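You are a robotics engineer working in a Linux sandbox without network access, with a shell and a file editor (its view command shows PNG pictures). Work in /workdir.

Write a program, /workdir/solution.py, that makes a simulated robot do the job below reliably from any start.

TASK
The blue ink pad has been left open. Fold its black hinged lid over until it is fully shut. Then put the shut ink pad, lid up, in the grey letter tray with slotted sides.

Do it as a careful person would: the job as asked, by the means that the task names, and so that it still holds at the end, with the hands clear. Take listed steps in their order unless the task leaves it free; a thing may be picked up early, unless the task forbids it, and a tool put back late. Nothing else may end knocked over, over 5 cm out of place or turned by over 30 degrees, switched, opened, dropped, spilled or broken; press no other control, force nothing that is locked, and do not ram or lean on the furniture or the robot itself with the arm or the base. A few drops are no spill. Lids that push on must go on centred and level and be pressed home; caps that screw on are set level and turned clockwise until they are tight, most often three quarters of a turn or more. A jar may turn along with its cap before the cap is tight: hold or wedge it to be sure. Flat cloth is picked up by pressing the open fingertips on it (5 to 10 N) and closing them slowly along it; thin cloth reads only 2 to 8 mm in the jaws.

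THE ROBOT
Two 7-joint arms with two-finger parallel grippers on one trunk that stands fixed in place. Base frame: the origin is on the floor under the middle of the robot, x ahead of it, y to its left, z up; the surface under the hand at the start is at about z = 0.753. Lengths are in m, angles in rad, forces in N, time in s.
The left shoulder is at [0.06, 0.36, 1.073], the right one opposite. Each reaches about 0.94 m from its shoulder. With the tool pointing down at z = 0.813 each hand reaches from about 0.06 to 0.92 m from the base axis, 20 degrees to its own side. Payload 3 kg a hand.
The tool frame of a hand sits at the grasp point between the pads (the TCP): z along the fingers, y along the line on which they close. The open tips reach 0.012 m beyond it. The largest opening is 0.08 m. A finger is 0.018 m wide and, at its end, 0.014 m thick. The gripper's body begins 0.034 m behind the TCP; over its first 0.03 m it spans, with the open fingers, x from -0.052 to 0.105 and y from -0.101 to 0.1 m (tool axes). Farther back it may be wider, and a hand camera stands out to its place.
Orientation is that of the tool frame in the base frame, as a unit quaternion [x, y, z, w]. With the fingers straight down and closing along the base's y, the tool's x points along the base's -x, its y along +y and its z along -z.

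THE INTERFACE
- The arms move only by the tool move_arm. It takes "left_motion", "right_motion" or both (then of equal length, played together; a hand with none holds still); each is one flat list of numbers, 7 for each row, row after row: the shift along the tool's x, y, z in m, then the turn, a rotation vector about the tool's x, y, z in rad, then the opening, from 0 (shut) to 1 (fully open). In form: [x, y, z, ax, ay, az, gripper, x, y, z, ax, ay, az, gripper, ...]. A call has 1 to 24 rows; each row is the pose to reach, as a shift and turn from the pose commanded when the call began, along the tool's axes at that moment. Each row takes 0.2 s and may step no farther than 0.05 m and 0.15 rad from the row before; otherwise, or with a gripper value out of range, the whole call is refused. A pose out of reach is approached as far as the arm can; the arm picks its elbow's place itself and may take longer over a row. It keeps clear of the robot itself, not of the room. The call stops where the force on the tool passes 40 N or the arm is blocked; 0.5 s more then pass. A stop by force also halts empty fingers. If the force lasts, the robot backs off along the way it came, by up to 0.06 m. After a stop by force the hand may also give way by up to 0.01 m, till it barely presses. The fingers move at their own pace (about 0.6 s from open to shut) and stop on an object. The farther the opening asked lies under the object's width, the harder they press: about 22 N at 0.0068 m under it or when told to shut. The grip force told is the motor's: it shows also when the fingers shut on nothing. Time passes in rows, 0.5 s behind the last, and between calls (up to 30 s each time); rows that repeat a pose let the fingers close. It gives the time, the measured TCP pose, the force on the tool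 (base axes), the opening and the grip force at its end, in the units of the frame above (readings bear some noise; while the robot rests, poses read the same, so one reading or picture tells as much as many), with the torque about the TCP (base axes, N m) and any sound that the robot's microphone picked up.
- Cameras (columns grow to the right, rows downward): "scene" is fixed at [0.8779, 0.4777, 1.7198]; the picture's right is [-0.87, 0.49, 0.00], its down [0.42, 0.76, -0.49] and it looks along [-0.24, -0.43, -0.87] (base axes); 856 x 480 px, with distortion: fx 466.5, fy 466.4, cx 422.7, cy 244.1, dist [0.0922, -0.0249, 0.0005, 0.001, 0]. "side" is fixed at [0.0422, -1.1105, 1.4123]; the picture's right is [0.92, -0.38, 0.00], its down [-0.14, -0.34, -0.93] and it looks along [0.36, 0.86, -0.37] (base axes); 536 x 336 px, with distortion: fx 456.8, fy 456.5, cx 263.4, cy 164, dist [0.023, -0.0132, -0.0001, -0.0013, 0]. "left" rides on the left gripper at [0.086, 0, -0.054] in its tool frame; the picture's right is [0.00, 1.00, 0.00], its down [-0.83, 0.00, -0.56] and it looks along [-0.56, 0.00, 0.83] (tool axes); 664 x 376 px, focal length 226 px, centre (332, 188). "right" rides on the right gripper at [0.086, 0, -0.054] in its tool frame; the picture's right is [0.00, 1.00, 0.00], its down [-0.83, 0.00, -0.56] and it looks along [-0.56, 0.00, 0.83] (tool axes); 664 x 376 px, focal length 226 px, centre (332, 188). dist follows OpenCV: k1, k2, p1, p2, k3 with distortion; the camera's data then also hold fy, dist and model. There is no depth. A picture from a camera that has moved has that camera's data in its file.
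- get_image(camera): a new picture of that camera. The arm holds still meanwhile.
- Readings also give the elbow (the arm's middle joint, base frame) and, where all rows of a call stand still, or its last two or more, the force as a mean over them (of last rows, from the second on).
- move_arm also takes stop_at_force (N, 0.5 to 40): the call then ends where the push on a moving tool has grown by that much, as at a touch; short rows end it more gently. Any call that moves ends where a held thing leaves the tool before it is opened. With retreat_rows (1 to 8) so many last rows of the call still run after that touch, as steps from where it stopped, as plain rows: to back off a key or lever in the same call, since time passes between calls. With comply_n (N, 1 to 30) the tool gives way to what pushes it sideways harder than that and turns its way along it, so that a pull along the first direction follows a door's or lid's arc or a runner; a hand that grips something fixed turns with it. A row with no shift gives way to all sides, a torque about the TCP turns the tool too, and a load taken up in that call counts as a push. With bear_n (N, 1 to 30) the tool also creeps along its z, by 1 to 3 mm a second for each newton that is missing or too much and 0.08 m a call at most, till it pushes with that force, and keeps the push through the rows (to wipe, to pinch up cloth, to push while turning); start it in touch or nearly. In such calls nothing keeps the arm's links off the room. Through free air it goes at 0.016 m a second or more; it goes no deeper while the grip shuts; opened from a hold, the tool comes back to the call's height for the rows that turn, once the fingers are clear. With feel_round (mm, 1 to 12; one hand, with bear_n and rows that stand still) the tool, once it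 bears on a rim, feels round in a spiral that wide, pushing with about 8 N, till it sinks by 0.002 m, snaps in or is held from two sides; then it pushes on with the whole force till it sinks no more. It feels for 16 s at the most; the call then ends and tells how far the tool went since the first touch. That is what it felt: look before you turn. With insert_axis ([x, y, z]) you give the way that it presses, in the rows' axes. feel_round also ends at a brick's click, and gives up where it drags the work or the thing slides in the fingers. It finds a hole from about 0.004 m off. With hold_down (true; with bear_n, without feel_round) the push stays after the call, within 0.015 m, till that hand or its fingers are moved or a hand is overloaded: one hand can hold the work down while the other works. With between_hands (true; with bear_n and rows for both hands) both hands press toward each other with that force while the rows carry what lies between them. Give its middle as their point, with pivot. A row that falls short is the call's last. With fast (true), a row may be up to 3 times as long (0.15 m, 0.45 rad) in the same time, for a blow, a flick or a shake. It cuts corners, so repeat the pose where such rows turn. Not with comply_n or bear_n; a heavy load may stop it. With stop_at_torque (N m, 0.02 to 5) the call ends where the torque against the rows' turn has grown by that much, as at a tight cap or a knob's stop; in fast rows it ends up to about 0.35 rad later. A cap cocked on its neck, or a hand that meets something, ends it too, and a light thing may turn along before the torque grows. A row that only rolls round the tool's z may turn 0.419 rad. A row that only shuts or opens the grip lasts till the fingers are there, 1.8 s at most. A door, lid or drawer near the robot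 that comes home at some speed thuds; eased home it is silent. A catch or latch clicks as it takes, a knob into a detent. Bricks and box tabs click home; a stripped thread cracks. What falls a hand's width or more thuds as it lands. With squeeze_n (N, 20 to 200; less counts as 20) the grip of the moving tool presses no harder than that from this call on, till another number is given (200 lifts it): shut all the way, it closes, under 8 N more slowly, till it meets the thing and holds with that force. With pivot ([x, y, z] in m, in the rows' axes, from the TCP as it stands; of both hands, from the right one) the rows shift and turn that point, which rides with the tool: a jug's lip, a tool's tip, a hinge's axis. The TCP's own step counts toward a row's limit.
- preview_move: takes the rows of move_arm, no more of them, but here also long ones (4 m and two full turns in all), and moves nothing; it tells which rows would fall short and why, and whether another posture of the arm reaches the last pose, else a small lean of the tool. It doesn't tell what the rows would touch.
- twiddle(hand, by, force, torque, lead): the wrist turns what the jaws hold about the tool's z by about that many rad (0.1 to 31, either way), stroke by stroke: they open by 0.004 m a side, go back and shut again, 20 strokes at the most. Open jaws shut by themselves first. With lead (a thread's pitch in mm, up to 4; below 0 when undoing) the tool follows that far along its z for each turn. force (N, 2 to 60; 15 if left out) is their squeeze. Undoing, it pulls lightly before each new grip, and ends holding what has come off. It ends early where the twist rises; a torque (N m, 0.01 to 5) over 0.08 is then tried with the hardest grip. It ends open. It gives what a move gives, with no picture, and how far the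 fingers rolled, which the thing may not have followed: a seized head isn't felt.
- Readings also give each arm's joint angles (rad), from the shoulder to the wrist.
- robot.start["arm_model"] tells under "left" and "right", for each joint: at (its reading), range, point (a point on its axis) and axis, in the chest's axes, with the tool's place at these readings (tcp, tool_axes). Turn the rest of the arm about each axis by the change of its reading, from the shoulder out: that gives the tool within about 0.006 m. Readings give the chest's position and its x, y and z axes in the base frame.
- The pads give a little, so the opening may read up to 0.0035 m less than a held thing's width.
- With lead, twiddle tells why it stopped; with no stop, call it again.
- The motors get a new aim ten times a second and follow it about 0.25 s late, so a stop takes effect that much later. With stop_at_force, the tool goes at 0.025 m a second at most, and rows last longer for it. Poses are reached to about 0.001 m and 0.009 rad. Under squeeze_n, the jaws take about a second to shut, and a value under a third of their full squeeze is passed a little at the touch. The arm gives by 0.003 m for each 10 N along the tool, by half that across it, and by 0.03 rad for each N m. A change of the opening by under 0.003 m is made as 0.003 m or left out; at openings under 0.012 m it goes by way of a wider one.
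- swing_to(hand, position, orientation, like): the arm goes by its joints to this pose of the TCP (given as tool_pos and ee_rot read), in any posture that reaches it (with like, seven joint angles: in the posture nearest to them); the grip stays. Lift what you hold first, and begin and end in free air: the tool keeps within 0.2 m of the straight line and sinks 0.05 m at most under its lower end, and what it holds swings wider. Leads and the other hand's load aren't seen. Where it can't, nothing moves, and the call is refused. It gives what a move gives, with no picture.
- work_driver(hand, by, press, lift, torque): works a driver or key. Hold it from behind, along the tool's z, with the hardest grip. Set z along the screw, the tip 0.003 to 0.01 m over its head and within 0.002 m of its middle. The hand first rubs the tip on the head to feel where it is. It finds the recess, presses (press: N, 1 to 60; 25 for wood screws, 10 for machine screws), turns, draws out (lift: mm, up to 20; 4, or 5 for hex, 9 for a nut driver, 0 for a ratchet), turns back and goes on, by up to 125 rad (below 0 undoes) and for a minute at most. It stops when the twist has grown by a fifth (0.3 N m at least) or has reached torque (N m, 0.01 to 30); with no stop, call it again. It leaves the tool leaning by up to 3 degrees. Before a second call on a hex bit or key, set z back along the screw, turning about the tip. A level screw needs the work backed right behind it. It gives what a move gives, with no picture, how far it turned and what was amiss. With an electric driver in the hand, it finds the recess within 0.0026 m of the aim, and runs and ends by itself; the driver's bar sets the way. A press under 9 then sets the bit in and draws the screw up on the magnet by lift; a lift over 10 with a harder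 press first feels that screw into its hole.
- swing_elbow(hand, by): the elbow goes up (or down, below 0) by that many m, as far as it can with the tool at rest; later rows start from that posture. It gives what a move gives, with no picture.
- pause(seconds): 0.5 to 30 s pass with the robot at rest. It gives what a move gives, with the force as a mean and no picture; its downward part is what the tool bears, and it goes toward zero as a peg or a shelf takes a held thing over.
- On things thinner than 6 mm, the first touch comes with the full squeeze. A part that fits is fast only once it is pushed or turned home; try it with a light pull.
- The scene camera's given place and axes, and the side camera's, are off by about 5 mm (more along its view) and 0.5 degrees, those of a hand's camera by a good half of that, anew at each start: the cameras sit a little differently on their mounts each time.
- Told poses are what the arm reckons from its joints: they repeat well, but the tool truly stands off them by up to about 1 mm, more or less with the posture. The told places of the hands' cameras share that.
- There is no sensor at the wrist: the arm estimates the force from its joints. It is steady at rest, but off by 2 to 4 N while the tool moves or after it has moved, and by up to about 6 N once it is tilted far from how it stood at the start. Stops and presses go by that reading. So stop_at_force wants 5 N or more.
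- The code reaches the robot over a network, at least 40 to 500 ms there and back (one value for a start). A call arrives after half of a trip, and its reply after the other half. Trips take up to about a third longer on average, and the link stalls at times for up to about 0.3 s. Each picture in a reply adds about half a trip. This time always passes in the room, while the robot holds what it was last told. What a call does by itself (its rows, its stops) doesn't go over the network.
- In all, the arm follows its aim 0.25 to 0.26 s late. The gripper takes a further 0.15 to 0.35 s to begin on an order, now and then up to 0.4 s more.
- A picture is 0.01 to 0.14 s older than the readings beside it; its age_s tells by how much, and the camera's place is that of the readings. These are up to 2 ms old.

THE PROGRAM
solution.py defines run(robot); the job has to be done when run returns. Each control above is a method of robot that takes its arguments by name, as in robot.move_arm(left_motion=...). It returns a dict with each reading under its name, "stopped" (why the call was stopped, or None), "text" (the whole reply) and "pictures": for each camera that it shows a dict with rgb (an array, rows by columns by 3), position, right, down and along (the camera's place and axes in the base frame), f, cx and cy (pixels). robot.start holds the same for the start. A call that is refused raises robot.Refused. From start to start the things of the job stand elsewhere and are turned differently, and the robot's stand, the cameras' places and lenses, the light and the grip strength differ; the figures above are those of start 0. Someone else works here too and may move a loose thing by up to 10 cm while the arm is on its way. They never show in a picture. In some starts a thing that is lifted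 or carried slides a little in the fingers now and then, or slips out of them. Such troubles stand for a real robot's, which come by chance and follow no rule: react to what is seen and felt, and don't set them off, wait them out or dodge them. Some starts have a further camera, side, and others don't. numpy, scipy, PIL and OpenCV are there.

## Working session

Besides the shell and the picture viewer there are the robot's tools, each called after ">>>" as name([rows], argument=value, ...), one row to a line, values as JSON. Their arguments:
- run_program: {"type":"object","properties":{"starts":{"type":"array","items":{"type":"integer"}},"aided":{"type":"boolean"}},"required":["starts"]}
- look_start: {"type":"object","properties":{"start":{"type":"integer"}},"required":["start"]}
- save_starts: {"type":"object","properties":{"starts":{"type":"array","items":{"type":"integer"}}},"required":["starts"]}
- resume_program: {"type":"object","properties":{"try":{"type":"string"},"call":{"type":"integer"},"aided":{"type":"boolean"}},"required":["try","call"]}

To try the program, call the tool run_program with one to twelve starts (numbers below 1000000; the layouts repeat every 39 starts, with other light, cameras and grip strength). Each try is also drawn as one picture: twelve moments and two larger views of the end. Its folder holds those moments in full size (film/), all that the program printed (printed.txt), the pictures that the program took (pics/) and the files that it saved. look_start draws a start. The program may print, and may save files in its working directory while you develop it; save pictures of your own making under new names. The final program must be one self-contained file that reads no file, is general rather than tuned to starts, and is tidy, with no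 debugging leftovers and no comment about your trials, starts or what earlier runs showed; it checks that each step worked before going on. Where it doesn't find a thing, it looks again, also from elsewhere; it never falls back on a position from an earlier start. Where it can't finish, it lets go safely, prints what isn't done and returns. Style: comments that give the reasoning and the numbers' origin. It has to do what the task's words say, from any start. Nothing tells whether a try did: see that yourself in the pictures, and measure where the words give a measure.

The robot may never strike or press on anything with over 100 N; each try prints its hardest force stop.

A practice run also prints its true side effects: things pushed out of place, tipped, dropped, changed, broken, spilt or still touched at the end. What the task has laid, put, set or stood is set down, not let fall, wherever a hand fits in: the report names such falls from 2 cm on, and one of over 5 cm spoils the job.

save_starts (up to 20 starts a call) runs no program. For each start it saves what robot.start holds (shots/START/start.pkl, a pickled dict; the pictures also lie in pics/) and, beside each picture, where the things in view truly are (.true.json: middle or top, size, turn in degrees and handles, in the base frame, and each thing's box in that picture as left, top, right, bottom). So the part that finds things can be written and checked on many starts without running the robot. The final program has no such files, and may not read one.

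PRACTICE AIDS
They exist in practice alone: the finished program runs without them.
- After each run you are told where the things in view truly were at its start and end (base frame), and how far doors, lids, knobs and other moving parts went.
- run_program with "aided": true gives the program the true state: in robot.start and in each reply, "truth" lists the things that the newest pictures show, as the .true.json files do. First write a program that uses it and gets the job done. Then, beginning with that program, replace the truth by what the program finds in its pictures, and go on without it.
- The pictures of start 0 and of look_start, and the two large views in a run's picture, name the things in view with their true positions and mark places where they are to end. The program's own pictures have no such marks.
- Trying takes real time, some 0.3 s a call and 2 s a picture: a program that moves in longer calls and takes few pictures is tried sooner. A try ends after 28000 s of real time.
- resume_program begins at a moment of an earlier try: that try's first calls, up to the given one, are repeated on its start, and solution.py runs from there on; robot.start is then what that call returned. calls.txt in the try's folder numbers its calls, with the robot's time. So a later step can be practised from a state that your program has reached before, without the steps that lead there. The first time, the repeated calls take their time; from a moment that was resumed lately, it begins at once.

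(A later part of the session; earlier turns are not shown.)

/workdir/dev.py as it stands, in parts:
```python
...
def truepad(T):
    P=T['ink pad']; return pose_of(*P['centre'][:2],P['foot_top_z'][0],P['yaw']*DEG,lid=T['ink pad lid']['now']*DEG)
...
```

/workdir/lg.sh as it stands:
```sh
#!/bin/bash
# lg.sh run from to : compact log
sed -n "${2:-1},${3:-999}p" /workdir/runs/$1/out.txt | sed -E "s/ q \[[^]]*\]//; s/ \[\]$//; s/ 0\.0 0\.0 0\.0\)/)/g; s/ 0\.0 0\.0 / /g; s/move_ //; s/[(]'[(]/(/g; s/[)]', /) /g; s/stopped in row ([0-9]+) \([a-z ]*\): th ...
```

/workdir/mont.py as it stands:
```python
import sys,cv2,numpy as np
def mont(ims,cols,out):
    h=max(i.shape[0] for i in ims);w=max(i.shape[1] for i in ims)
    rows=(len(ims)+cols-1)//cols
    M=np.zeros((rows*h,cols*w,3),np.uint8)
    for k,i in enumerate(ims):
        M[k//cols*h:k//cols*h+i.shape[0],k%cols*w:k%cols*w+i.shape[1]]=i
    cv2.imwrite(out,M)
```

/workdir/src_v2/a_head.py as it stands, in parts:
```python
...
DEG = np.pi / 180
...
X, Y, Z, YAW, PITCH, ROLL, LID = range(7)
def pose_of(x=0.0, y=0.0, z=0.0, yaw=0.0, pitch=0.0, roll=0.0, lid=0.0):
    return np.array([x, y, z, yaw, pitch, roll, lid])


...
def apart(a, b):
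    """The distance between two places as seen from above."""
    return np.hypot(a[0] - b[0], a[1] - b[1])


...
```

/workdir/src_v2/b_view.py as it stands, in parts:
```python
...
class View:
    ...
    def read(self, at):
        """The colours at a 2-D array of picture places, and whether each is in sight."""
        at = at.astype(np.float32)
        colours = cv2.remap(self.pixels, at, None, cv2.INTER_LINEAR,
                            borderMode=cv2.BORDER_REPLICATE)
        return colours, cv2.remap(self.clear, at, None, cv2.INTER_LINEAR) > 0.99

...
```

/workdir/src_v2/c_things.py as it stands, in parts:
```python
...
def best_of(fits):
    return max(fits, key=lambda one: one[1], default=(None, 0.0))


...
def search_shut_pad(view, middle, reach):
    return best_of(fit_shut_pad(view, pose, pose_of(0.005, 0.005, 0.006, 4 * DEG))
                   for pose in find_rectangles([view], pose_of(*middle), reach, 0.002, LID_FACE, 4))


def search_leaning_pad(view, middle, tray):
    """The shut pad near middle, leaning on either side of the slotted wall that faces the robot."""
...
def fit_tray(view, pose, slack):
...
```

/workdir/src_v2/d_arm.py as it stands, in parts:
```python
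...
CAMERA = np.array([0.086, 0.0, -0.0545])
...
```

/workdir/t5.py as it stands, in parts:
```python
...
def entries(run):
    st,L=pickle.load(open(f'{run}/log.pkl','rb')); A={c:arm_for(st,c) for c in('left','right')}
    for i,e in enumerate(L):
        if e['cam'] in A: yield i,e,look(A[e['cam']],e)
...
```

```bash
cd /workdir && ./lg.sh 016_start25 1 110 | grep -v '^   \*' | cut -c1-190
```

```text
1 4.3 r [0.2927, -0.5938, 1.1525] F [-0.2, 0.7, -0.5] 0.08
2 7.1 l [0.4666, -0.1076, 0.9231] F [0.8, 0.3, 2.3] 0.08
3 PIC 0 left TRUE [0.432, -0.107] z0.748 y97.0 t0 lid125.2
>> fold_lid
4 22.4 l [0.328, -0.1207, 0.8897] F [-0.7, 0.0, 0.9] 0.002
5 23.3 l [0.3219, -0.1208, 0.8873] F [-0.5, 0.8, 1.4] 0.002
6 PIC 1 left TRUE [0.432, -0.107] z0.748 y97.0 t0 lid125.2
7 28.8 l [0.322, -0.1198, 0.805] F [-0.4, 0.7, 3.1] 0.002
8 31.5 l [0.3801, -0.1139, 0.8336] F [1.1, 1.0, 0.4] 0.002
9 PIC 2 left TRUE [0.437, -0.106] z0.748 y98.0 t0 lid92.6
10 36.0 l [0.4458, -0.1063, 0.7929] F [-1.0, 1.3, 2.6] 0.002
11 40.9 l [0.4489, -0.1064, 0.7818] F [-0.1, 0.0, 2.9] 0.002 ['STOP21 force on the tool changed by as muc']
12 43.9 l [0.4491, -0.1057, 0.7788] F [1.1, -0.2, 2.1] 0.002 ['heard: click', 'STOP11 force on the tool changed by as muc']
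13 45.9 l [0.3981, -0.1126, 0.9199] F [0.2, -1.2, 1.8] 0.08
14 PIC 3 left TRUE [0.438, -0.106] z0.748 y98.0 t0 lid-0.0
>> plan_move
<< plan left tilt 33 ahead 0.00 (0.8837 0.1036 0.7719 0.7 33.0) True
>> pick_up
15 51.0 l [0.436, -0.1074, 0.8881] F [0.9, 1.1, -0.4] 0.08
16 52.8 l [0.4363, -0.1078, 0.7936] F [-0.5, 1.6, 1.0] 0.08
17 PIC 4 left TRUE [0.438, -0.106] z0.748 y98.0 t0 lid-0.0
18 54.6 l [0.4383, -0.1065, 0.7863] F [-0.2, 1.2, 1.4] 0.08
19 59.0 l [0.439, -0.1075, 0.7648] F [-0.9, 0.9, 0.5] 0.08
20 61.0 l [0.439, -0.1074, 0.7648] F [-0.8, 1.0, 0.5] 0.0718
21 62.8 l [0.438, -0.1062, 0.8588] F [-0.2, 3.1, 0.2] 0.0718
>> put_in_tray
22 64.8 l [0.5155, -0.0797, 0.8614] F [0.0, 0.9, 1.8] 0.0 ['heard: thud', 'STOP6 held thing left the tool; the comman']
!! put_in_tray Setback('the ink pad slipped out of the fingers')
23 66.4 l [0.515, -0.0796, 0.8877] F [1.1, 0.6, 1.3] 0.0798
24 68.0 l [0.4686, -0.1569, 0.8999] F [0.6, 1.6, 1.9] 0.0798
25 PIC 5 left TRUE [0.498, -0.092] z0.748 y70.0 t0 lid-0.0
>> plan_move
<< plan left tilt 33 ahead 0.00 (0.8837 0.1036 0.7719 0.7 33.0) True
>> pick_up
26 70.8 l [0.4984, -0.0935, 0.8884] F [-0.6, 0.9, 2.3] 0.0798
27 72.5 l [0.4988, -0.0938, 0.7887] F [-0.4, 1.5, 1.9] 0.0798
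28 PIC 6 left TRUE [0.498, -0.092] z0.748 y70.0 t0 lid-0.0
29 74.0 l [0.4987, -0.0921, 0.785] F [-2.0, 2.0, 2.6] 0.0798
30 78.3 l [0.4988, -0.0927, 0.764] F [-0.3, 1.4, 1.5] 0.0798
31 80.3 l [0.4987, -0.0928, 0.7641] F [-0.8, 0.8, 1.4] 0.0718
32 81.8 l [0.4989, -0.0928, 0.8438] F [-0.6, 1.5, 3.6] 0.0524 ['STOP5 held thing left the tool; the comman']
!! pick_up Setback('the ink pad slipped out of the fingers')
33 83.8 l [0.4993, -0.0924, 0.8436] F [0.4, 1.2, 2.1] 0.08
34 85.1 l [0.4987, -0.0931, 0.8882] F [-0.4, 0.0, 1.7] 0.08
35 86.6 l [0.4863, -0.1293, 0.9207] F [0.8, -1.1, 2.2] 0.08
36 PIC 7 left TRUE [0.503, -0.093] z0.748 y70.0 t0 lid-0.0
>> plan_move
<< plan left tilt 33 ahead 0.00 (0.8837 0.1036 0.7719 0.7 33.0) True
>> pick_up
37 89.7 l [0.5027, -0.0944, 0.8877] F [-0.2, 0.2, -0.4] 0.08
38 91.4 l [0.5026, -0.094, 0.7919] F [0.9, 1.8, 0.6] 0.08
39 PIC 8 left TRUE [0.503, -0.093] z0.748 y70.0 t0 lid-0.0
40 93.0 l [0.5037, -0.0938, 0.7854] F [0.1, 1.3, 0.8] 0.08
41 97.4 l [0.503, -0.0941, 0.7646] F [-0.9, 2.5, 3.3] 0.0799
42 98.9 l [0.5032, -0.0933, 0.7643] F [-1.6, 2.2, 2.1] 0.0718
43 100.7 l [0.5039, -0.0937, 0.8568] F [-0.1, 0.7, 0.8] 0.0165 ['STOP5 held thing left the tool; the comman']
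!! pick_up Setback('the ink pad slipped out of the fingers')
44 102.7 l [0.5039, -0.0936, 0.8569] F [0.0, 1.3, 2.2] 0.08
45 103.8 l [0.5039, -0.0934, 0.8876] F [-0.6, 2.0, 2.0] 0.08
46 105.3 l [0.4907, -0.13, 0.9212] F [0.0, -0.3, 1.8] 0.08
47 PIC 9 left TRUE [0.503, -0.093] z0.748 y69.0 t0 lid-0.0
>> plan_move
<< plan left tilt 33 ahead 0.00 (0.8837 0.1036 0.7719 0.7 33.0) True
>> pick_up
48 108.2 l [0.5031, -0.0954, 0.8869] F [-0.9, 0.8, 1.0] 0.08
49 110.1 l [0.5028, -0.0945, 0.7922] F [0.9, 0.7, 2.4] 0.08
50 PIC 10 left TRUE [0.503, -0.093] z0.748 y69.0 t0 lid-0.0
51 111.7 l [0.5034, -0.094, 0.7858] F [0.2, 1.0, 2.4] 0.08
52 116.0 l [0.5035, -0.094, 0.7643] F [-0.8, 0.7, 1.3] 0.08
53 118.1 l [0.5036, -0.0935, 0.7646] F [-0.9, 0.5, 1.2] 0.0719
54 120.1 l [0.5033, -0.0934, 0.8591] F [0.6, 1.0, 0.6] 0.003 ['STOP5 held thing left the tool; the comman']
!! pick_up Setback('the ink pad slipped out of the fingers')
55 121.8 l [0.5033, -0.0935, 0.8589] F [0.1, 0.2, 1.1] 0.08
56 122.9 l [0.5032, -0.0935, 0.888] F [-0.6, 1.4, 0.1] 0.08
57 124.5 l [0.4903, -0.1292, 0.9211] F [-0.9, 0.5, 2.0] 0.08
58 PIC 11 left TRUE [0.506, -0.093] z0.748 y58.0 t0 lid-0.0
>> plan_move
<< plan left tilt 33 ahead 0.00 (0.8837 0.1036 0.7719 0.7 33.0) True
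>> pick_up
59 127.5 l [0.506, -0.095, 0.8875] F [0.7, 0.4, 1.0] 0.08
60 129.2 l [0.5054, -0.0956, 0.7926] F [-0.7, 0.5, 2.0] 0.08
61 PIC 12 left TRUE [0.506, -0.093] z0.748 y58.0 t0 lid-0.0
62 130.9 l [0.5065, -0.0937, 0.7856] F [0.5, 1.2, 0.6] 0.08
63 135.3 l [0.5067, -0.0941, 0.7644] F [1.6, 2.0, 1.7] 0.08
64 137.3 l [0.5068, -0.094, 0.7645] F [1.7, 2.0, 1.8] 0.0718
65 138.8 l [0.5067, -0.0938, 0.8383] F [-0.5, 1.3, 1.6] 0.0524 ['STOP4 held thing left the tool; the comman']
!! pick_up Setback('the ink pad slipped out of the fingers')
66 140.7 l [0.5067, -0.0936, 0.8381] F [-0.8, 1.2, 1.6] 0.0797
67 142.1 l [0.5062, -0.0931, 0.8877] F [1.6, -0.4, 2.7] 0.0797
```

```bash
cd /workdir && for d in runs/01[1-6]_*; do echo "$d: picks $(grep -c '>> pick_up' $d/out.txt) :: $(grep -E 'leaves|left the|no longer|slipped|lost' $d/out.txt | grep -v '^!!' | sed -E 's/.*stopped in row ([0-9]+).*/r\1/' | tr '\n' ' ' | cut -c1-100)"; done; ls runs/016_start25; cat runs/016_start25/printed.txt | tail -20
```

```text
runs/011_start1: picks 2 :: r7 
runs/011_start14: picks 12 :: 
runs/011_start5: picks 1 :: 
runs/012_start1: picks 1 :: 
runs/012_start14: picks 1 :: 
runs/012_start3: picks 1 :: 
runs/012_start6: picks 4 :: r11 r7 r5 
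runs/013_start0: picks 1 :: 
runs/013_start10: picks 2 :: 
runs/013_start11: picks 1 :: 
runs/013_start12: picks 1 :: 
runs/013_start13: picks 4 :: 
runs/013_start15: picks 3 :: 
runs/013_start16: picks 13 :: r19 
runs/013_start2: picks 1 :: 
runs/013_start4: picks 2 :: 
runs/013_start7: picks 1 :: 
runs/013_start8: picks 1 :: 
runs/013_start9: picks 13 :: r5 r23 r6 
runs/014_start17: picks 3 :: 
runs/014_start18: picks 4 :: 
runs/014_start19: picks 7 :: r5 r5 r5 
runs/014_start20: picks 3 :: r8 
runs/014_start21: picks 2 :: r4 
runs/014_start22: picks 1 :: 
runs/015_start19: picks 1 :: 
runs/016_start1: picks 7 :: r8 r5 r5 r5 
runs/016_start23: picks 3 :: r3 
runs/016_start24: picks 3 :: 
runs/016_start25: picks 8 :: r6 r5 r5 r5 r4 r5 r5 
runs/016_start26: picks 10 :: r6 r13 
runs/016_start27: picks 10 :: r4 r5 r5 r4 
calls.txt
film
film.png
log.pkl
out.txt
pics
printed.txt
solution.py
Looking again: the ink pad slipped out of the fingers.
Looking again: the ink pad slipped out of the fingers.
Looking again: the ink pad slipped out of the fingers.
Looking again: the ink pad slipped out of the fingers.
Looking again: the ink pad slipped out of the fingers.
Looking again: the ink pad slipped out of the fingers.
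Looking again: the ink pad slipped out of the fingers.
Looking again: the ink pad slipped out of the fingers.
Not done: the ink pad is not set down in the tray; neither hand gets at the ink pad.
```

```bash
cd /workdir && cat > slips.py <<'EOF'
import glob,re,sys
for d in sum([sorted(glob.glob('runs/'+g)) for g in sys.argv[1:]],[]):
    try: L=open(d+'/out.txt').read().split('\n')
    except: continue
    o=[];t0=None
    for l in L:
        m=re.match(r'(\d+) ([\d.]+) move_ (\w) \[([^\]]*)\] F \[([^\]]*)\] ([\d.]+)',l)
        if not m: continue
        t=float(m[2]); p=[float(x) for x in m[4].split(',')]; op=float(m[6])
        held=abs(op-0.072)<0.004
        if t0 is None and held: t0=t; p0=p
        elif t0 is not None and not held:
            o.append(('SLIP' if 'held thing' in l else 'ok' if op>0.078 else 'LOST')+'(%.1fs,dz%.0f,d%.0f)'%(t-t0,1000*(p[2]-p0[2]),1000*((p[0]-p0[0])**2+(p[1]-p0[1])**2)**.5)); t0=None
    print(d[5:],' '.join(o))
EOF
python3 slips.py '00[7-9]*' '01*'; head -30 runs/016_start25/calls.txt | cut -c1-200
```

```text
007_start11 
008_start23 
009_start1 
009_start14 
009_start4 
009_start5 
010_start1 
010_start14 
010_start4 
010_start5 
011_start1 SLIP(2.1s,dz104,d1) ok(17.7s,dz3,d406)
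011_start14 
011_start5 ok(19.4s,dz4,d599)
012_start1 ok(24.3s,dz-0,d2)
012_start14 ok(22.9s,dz4,d622)
012_start3 ok(21.3s,dz4,d539)
012_start6 SLIP(9.4s,dz48,d84) SLIP(2.5s,dz104,d0) SLIP(1.8s,dz56,d1) ok(22.8s,dz5,d526)
013_start0 ok(20.7s,dz4,d432)
013_start10 ok(52.5s,dz14,d2) ok(22.1s,dz4,d577)
013_start11 ok(19.6s,dz4,d606)
013_start12 ok(18.6s,dz4,d512)
013_start13 ok(16.8s,dz-0,d44) ok(18.7s,dz0,d72) ok(22.1s,dz5,d555)
013_start15 ok(15.9s,dz-0,d21) ok(22.0s,dz4,d613)
013_start16 SLIP(29.3s,dz105,d266)
013_start2 ok(18.8s,dz5,d525)
013_start4 ok(15.2s,dz6,d1) ok(24.5s,dz4,d619)
013_start7 ok(20.3s,dz4,d607)
013_start8 ok(19.8s,dz4,d557)
013_start9 SLIP(4.1s,dz104,d120) SLIP(7.8s,dz106,d550) SLIP(1.9s,dz77,d2)
014_start17 ok(5.9s,dz102,d588) ok(3.6s,dz96,d206) ok(22.6s,dz1,d249)
014_start18 ok(6.1s,dz100,d586) ok(3.4s,dz95,d197) ok(16.1s,dz-32,d100) ok(14.3s,dz-0,d3)
014_start19 SLIP(1.7s,dz92,d1) SLIP(1.8s,dz87,d1) ok(6.2s,dz99,d580) ok(6.3s,dz97,d21) ok(21.2s,dz-44,d130) SLIP(1.7s,dz94,d2) ok(14.3s,dz-0,d7)
014_start20 SLIP(4.0s,dz95,d96) ok(7.1s,dz99,d439) ok(16.0s,dz0,d51)
014_start21 SLIP(3.2s,dz96,d126) ok(4.9s,dz100,d466)
014_start22 ok(5.7s,dz103,d631)
015_start19 ok(15.5s,dz-0,d55)
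016_start1 SLIP(3.8s,dz95,d118) ok(4.8s,dz114,d65) SLIP(1.8s,dz96,d0) ok(3.0s,dz372,d655) ok(13.5s,dz-102,d2) SLIP(1.5s,dz77,d2) SLIP(1.8s,dz82,d2) ok(21.3s,dz15,d370)
016_start23 ok(6.5s,dz99,d323) ok(4.2s,dz96,d147) SLIP(8.2s,dz95,d1)
016_start24 ok(6.4s,dz97,d290) ok(3.4s,dz95,d80) ok(21.2s,dz1,d206)
016_start25 SLIP(3.8s,dz97,d81) SLIP(1.5s,dz80,d0) SLIP(1.8s,dz93,d1) SLIP(2.0s,dz95,d0) SLIP(1.5s,dz74,d0) SLIP(2.0s,dz96,d2) SLIP(1.8s,dz78,d1) ok(5.7s,dz100,d313)
016_start26 ok(5.5s,dz103,d533) ok(5.3s,dz101,d88) ok(21.5s,dz-0,d0) SLIP(8.7s,dz95,d76) ok(23.2s,dz8,d1) ok(21.1s,dz-1,d0) ok(21.7s,dz-0,d0) ok(21.7s,dz0,d1) SLIP(11.7s,dz97,d26)
016_start27 SLIP(1.4s,dz75,d0) SLIP(1.9s,dz91,d1) ok(15.2s,dz0,d41) SLIP(1.8s,dz91,d1) ok(6.6s,dz99,d487) ok(11.0s,dz97,d19) SLIP(3.5s,dz96,d58) ok(16.5s,dz-0,d60)
1 4.3 s move_arm
2 7.1 s move_arm
3 7.3 s get_image
4 22.4 s move_arm
5 23.3 s move_arm
6 23.5 s get_image
7 28.8 s move_arm
8 31.5 s move_arm
9 31.7 s get_image
10 36.0 s move_arm
11 40.9 s move_arm
12 43.9 s move_arm
13 45.9 s move_arm
14 46.1 s get_image
15 51.0 s move_arm
16 52.8 s move_arm
17 53.0 s get_image
18 54.6 s move_arm
19 59.0 s move_arm
20 61.0 s move_arm
21 62.8 s move_arm
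22 64.8 s move_arm
23 66.4 s move_arm
24 68.0 s move_arm
25 68.3 s get_image
26 70.8 s move_arm
27 72.5 s move_arm
28 72.8 s get_image
29 74.0 s move_arm
30 78.3 s move_arm
```

```bash
cd /workdir && cat dev.py t5.py | head -120; nproc
```

```text
import glob,pickle,sys,time
exec(''.join(open(f).read() for f in sorted(glob.glob('/workdir/src/*.py'))))
from mont import mont
np.set_printoptions(suppress=True,precision=2,linewidth=170)
def truepad(T):
    P=T['ink pad']; return pose_of(*P['centre'][:2],P['foot_top_z'][0],P['yaw']*DEG,lid=T['ink pad lid']['now']*DEG)
def draw(pic,view,model,pose,img=None,col=(0,255,0)):
    if img is None: img=np.ascontiguousarray((255*(pic['rgb'][...,::-1]/255.)**.55).astype(np.uint8))
    e=model(pose,view.eye)
    for a,b in view.project(e.ends[e.shown]):
        a,b=a+(b-a)*.25,b+(a-b)*.25
        cv2.line(img,tuple(np.int32(a*16).tolist()),tuple(np.int32(b*16).tolist()),col,1,cv2.LINE_AA,4)
    return img
from dev import *
class FakeRobot:
    def __init__(s,st): s.start=st
def arm_for(st,c): 
    a=Arm(FakeRobot(st),c); a.look(st['pictures'][c]); return a
def look(a,e):
    a.hand=np.r_[e['tool'][0],0,0]; a.axes=e['tool'][1]; a.opening=e['tool'][2]; return a.look(e['pic'])
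def entries(run):
    st,L=pickle.load(open(f'{run}/log.pkl','rb')); A={c:arm_for(st,c) for c in('left','right')}
    for i,e in enumerate(L):
        if e['cam'] in A: yield i,e,look(A[e['cam']],e)
if __name__=='__main__':
  for run in sum([sorted(glob.glob('runs/'+g)) for g in sys.argv[1:]],[]):
    R={}
    for i,e,v in entries(run):
        if i>24 or 'ink pad' not in e['truth']: break
        t=truepad(e['truth'])
        if abs(t[LID])<0.01: p,s=fit_shut_pad(v,t,pose_of(.005,.005,.004,3*DEG)); k='shut'
        elif t[LID]>1: p,s=fit([v],open_model,t,pose_of(.005,.005,.006,3*DEG,lid=5*DEG)); k='open'
        else: continue
        if s>0.3: R.setdefault((e['cam'],k,'near' if np.linalg.norm(v.eye-t[:3])<0.2 else 'far'),[]).append([*(p-t)[:3]@e['tool'][1]*1000,(p-t)[2]*1000,(p-t)[LID]/DEG,s])
    for k,r in R.items(): print(run,k,len(r),np.mean(r,0))
2
```

```bash
cd /workdir && cat t15.py | head -40; python3 - <<'EOF'
import pickle
st,L=pickle.load(open('/workdir/runs/016_start27/log.pkl','rb'))
print(L[25]['truth']['ink pad'],L[25]['truth']['letter tray'],L[25]['by'])
EOF
python3 sm.py '016_start2[367]'
```

```text
from t5 import *
np.set_printoptions(precision=3)
R={};IM={}
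for run in sorted(glob.glob('runs/01[1-9]_*')):
    for i,e,v in entries(run):
        if not('look_at' in e['by'] or 'confirm_pad' in e['by']) or i>20: continue
        T=e['truth']; t=truepad(T); C={}
        if abs(t[LID])<.01 and T['ink pad']['tilt']<8: C['pad']=t
        for n in ('loose job slip','loose order slip'):
            if n in T and 'look_at' in e['by']: k=np.array(T[n]['own_corners']); C[n]=pose_of(*T[n]['centre'][:2],T[n]['top_z'],bearing(k[1]-k[0]))
        for n,q in C.items():
            if n!='pad': q[:2]+=(v.eye-q[:3])[:2]*0.017/(v.eye[2]-q[2])
            p,s=fit([v],shut_model,q,pose_of(.005,.005,.006,4*DEG)); c,clear=read_top(v,shut_box(p))
            clear=ndimage.binary_erosion(clear,iterations=3,border_value=1)
            if clear.mean()<.35: continue
            L=np.exp(c[...,0]); o=[]
            for bl,sz in((.5,3),(.7,3),(.7,5)):
                m=ndimage.black_tophat(cv2.GaussianBlur(L,(0,0),bl),sz,mode='constant')[2:-2,2:-2][clear[2:-2,2:-2]]; o+=[np.percentile(m,90),np.percentile(m,98)]
            R.setdefault(n,[]).append([s,share(like_lid,c,clear),*o])
for n,r in R.items():
    print(n,len(r)); print(np.percentile(r,[0,5,50,95,100],0))
{'name': 'ink pad', 'centre': [0.796, 0.264, 0.753], 'size': [0.11, 0.072, 0.014], 'yaw': 35.0, 'tilt': 0, 'foot_top_z': [0.746, 0.76]} {'name': 'letter tray', 'top': [0.831, 0.31, 0.746], 'size': [0.24, 0.33], 'yaw': -137.0} ['next_step', 'find_pad', 'views_over', 'look_at', 'look']
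016_start23 .. |3l s.62(1,1) [l33,.00] |4l s.56(1,-1) SLIP |5l @.663,-.001,179 s.57(2,3) l.47(4,20) [l22,.00] |6l s.60(1,-0) SLIP |7l @.785,.095,-180 s.59(1,-2) l.63(116,28) [l11,.02] |8l s.46(5,-1) |9l !!s not where it was |10l s.52(1,-2) l.46(4,7) |11l |12l s.53(1,-3) l.45(4,7) DRAG !!ets at the ink pad
016_start26 .. |3l s.62(1,0) [l33,.00] |4l s.57(1,0) SLIP |5l T180 @.848,.192,-148 s.62(1,-6) l.38(9,3) [l22,.00] |6l T180 s.58(1,-5) SLIP |7l T180 @.793,.249,-170 s.50(2,-1) l.46(2,8) [l11,.02] |8l T180 s.57(6,-6) |9l T180 !!s not where it was PUT |10l T180 s.38(1,-3) l.46(1,8) |11l T180 |12l T180 s.57(1,-6) l.47(11,5) [l11,.02] |13l T180 s.54(6,-6) |14l T180 !!s not where it was |15l T180 s.61(2,-6) l.59(2,-6) |16l T180 |17l T180 s.63(1,-6) l.61(1,-6) [l0,.02] |18l T180 s.69(2,-6) |19l T180 !!s not where it was PUT |20l T180 s.62(2,-6) l.60(1,-7) |21l T180 |22l T180 s.62(1,-8) l.61(1,-7) [l22,.02] |23l T180 s.67(1,-5) |24l T180 !!s not where it was PUT |25l T180 s.62(2,-5) l.63(163,-33) |26l T180 |27l T180 s.63(1,-7) l.60(1,-6) [l22,.02] |28l T180 s.67(1,-5) |29l T180 !!s not where it was PUT |30l T180 s.62(2,-6) l.63(163,-34) |31l T180 |32l T180 s.63(1,-8) l.59(1,-7) [l22,.02] |33l T180 s.67(1,-5) |34l T179 !!s not where it was PUT |35l T180 s.62(2,-6) l.63(163,-32) |36l T180 |37l T180 s.64(1,-7) l.57(1,-3) [l0,.00] |38l T180 s.65(2,-5) |39l T180 !!s not where it was |40l T180 s.51(2,-2) l.40(16,-24) |41l T180 |42l T180 s.61(1,-6) l.58(1,-6) [l22,-.04] !!can; nothing moved
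016_start27 .. |3r s.63(1,1) DESK |4r |5s [r33,.00] |6r s.62(1,0) SLIP |7r @.652,-.24,51 s.61(0,-0) DESK |8r |9s [r33,.00] |10r s.66(0,1) SLIP |11r @.649,-.243,60 s.62(1,-0) DESK |12r |13s [r33,.00] |14r s.65(1,0) PUT |15r s.54(2,5) [l33,.00] |16l s.60(1,0) SLIP |17l @.619,-.211,138 s.48(1,2) [l33,.00] |18l s.57(1,-0) SLIP |19l @.798,.273,-142 s.54(0,-0) l.36(30,20) [l0,.00] |20l s.50(9,0) SLIP |21l @.79,.267,34 s.37(1,-0) l.37(3,16) [l22,.04] !!can; nothing moved |22l s.43(1,-0) l.41(2,9) [l22,.04] !!can; nothing moved |23l s.43(1,-0) l.43(2,8) [l11,.02] |24l s.50(5,-0) SLIP |25l @.796,.264,35 s.44(98,-1) l.37(2,3) DRAG |26l @.845,.324,58 s.55(1,-1) [l40,.00] |27l s.44(5,-1) |28l PUT |29l s.56(1,-2)/workdir/sm.py:15: DeprecationWarning: 'count' is passed as positional argument
  print(d[5:],re.sub(r'\|0.*?L9\d o\S+','..',' '.join(o).replace('0.','.'),1).replace('PUT_DOWN','PUT').replace('_PAD','').replace('_SPOT',''))
```

```bash
cd /workdir && cat > t17.py <<'EOF'
from t5 import *
import multiprocessing as mp
def truetray(T):
    t=T['letter tray']; return pose_of(*t['top'],t['yaw']*DEG)
def job(run):
    out=[]
    for i,e,v in entries(run):
        T=e['truth']
        if 'find_pad' not in e['by'] or 'letter tray' not in T: continue
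        t=truepad(T); tray=truetray(T)
        if abs(t[LID])>.1 or apart(t,tray)>.33 or i>32: continue
        tray=best_of(fit_tray(v,tray+pose_of(yaw=k*np.pi/2),.006) for k in range(4))[0]
        # the place looked at
        tcp,ax,_=e['tool']; place=tcp+ax@(CAMERA+.25*np.array([-.375,0,.927]))
        fits=[]; G=search_leaning_pad.__globals__; o=G['fit_shut_pad']
        def spy(*a): r=o(*a); fits.append(r); return r
        G['fit_shut_pad']=spy
        search_shut_pad(v,place,.16); n=len(fits); search_leaning_pad(v,place,tray)
        G['fit_shut_pad']=o
        out.append(dict(run=run,i=i,view=v,pic=e['pic'],T=T['ink pad'],tray=tray,place=place,flat=fits[:n],lean=fits[n:]))
    return out
if __name__=='__main__':
    runs=sorted(glob.glob('runs/01[2-9]_*'))
    with mp.Pool(2) as p: R=sum(p.map(job,runs,1),[])
    pickle.dump(R,open('/tmp/near.pkl','wb')); print(len(R))
EOF
time OMP_NUM_THREADS=1 python3 t17.py
```

```text
multiprocessing.pool.RemoteTraceback: 
"""
Traceback (most recent call last):
  File "/workdir/t17.py", line 7, in job
    for i,e,v in entries(run):
                 ~~~~~~~^^^^^
  File "/workdir/t5.py", line 9, in entries
    st,L=pickle.load(open(f'{run}/log.pkl','rb')); A={c:arm_for(st,c) for c in('left','right')}
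                                                        ~~~~~~~^^^^^^
  File "/workdir/t5.py", line 5, in arm_for
    a=Arm(FakeRobot(st),c); a.look(st['pictures'][c]); return a
                                   ~~~~~~~~~~~~~~^^^
KeyError: 'left'
"""

The above exception was the direct cause of the following exception:

Traceback (most recent call last):
  File "/workdir/t17.py", line 24, in <module>
    with mp.Pool(2) as p: R=sum(p.map(job,runs,1),[])
                                ~~~~~^^^^^^^^^^^^
KeyError: 'left'

real	1m44.245s
user	3m6.864s
sys	0m6.433s
```

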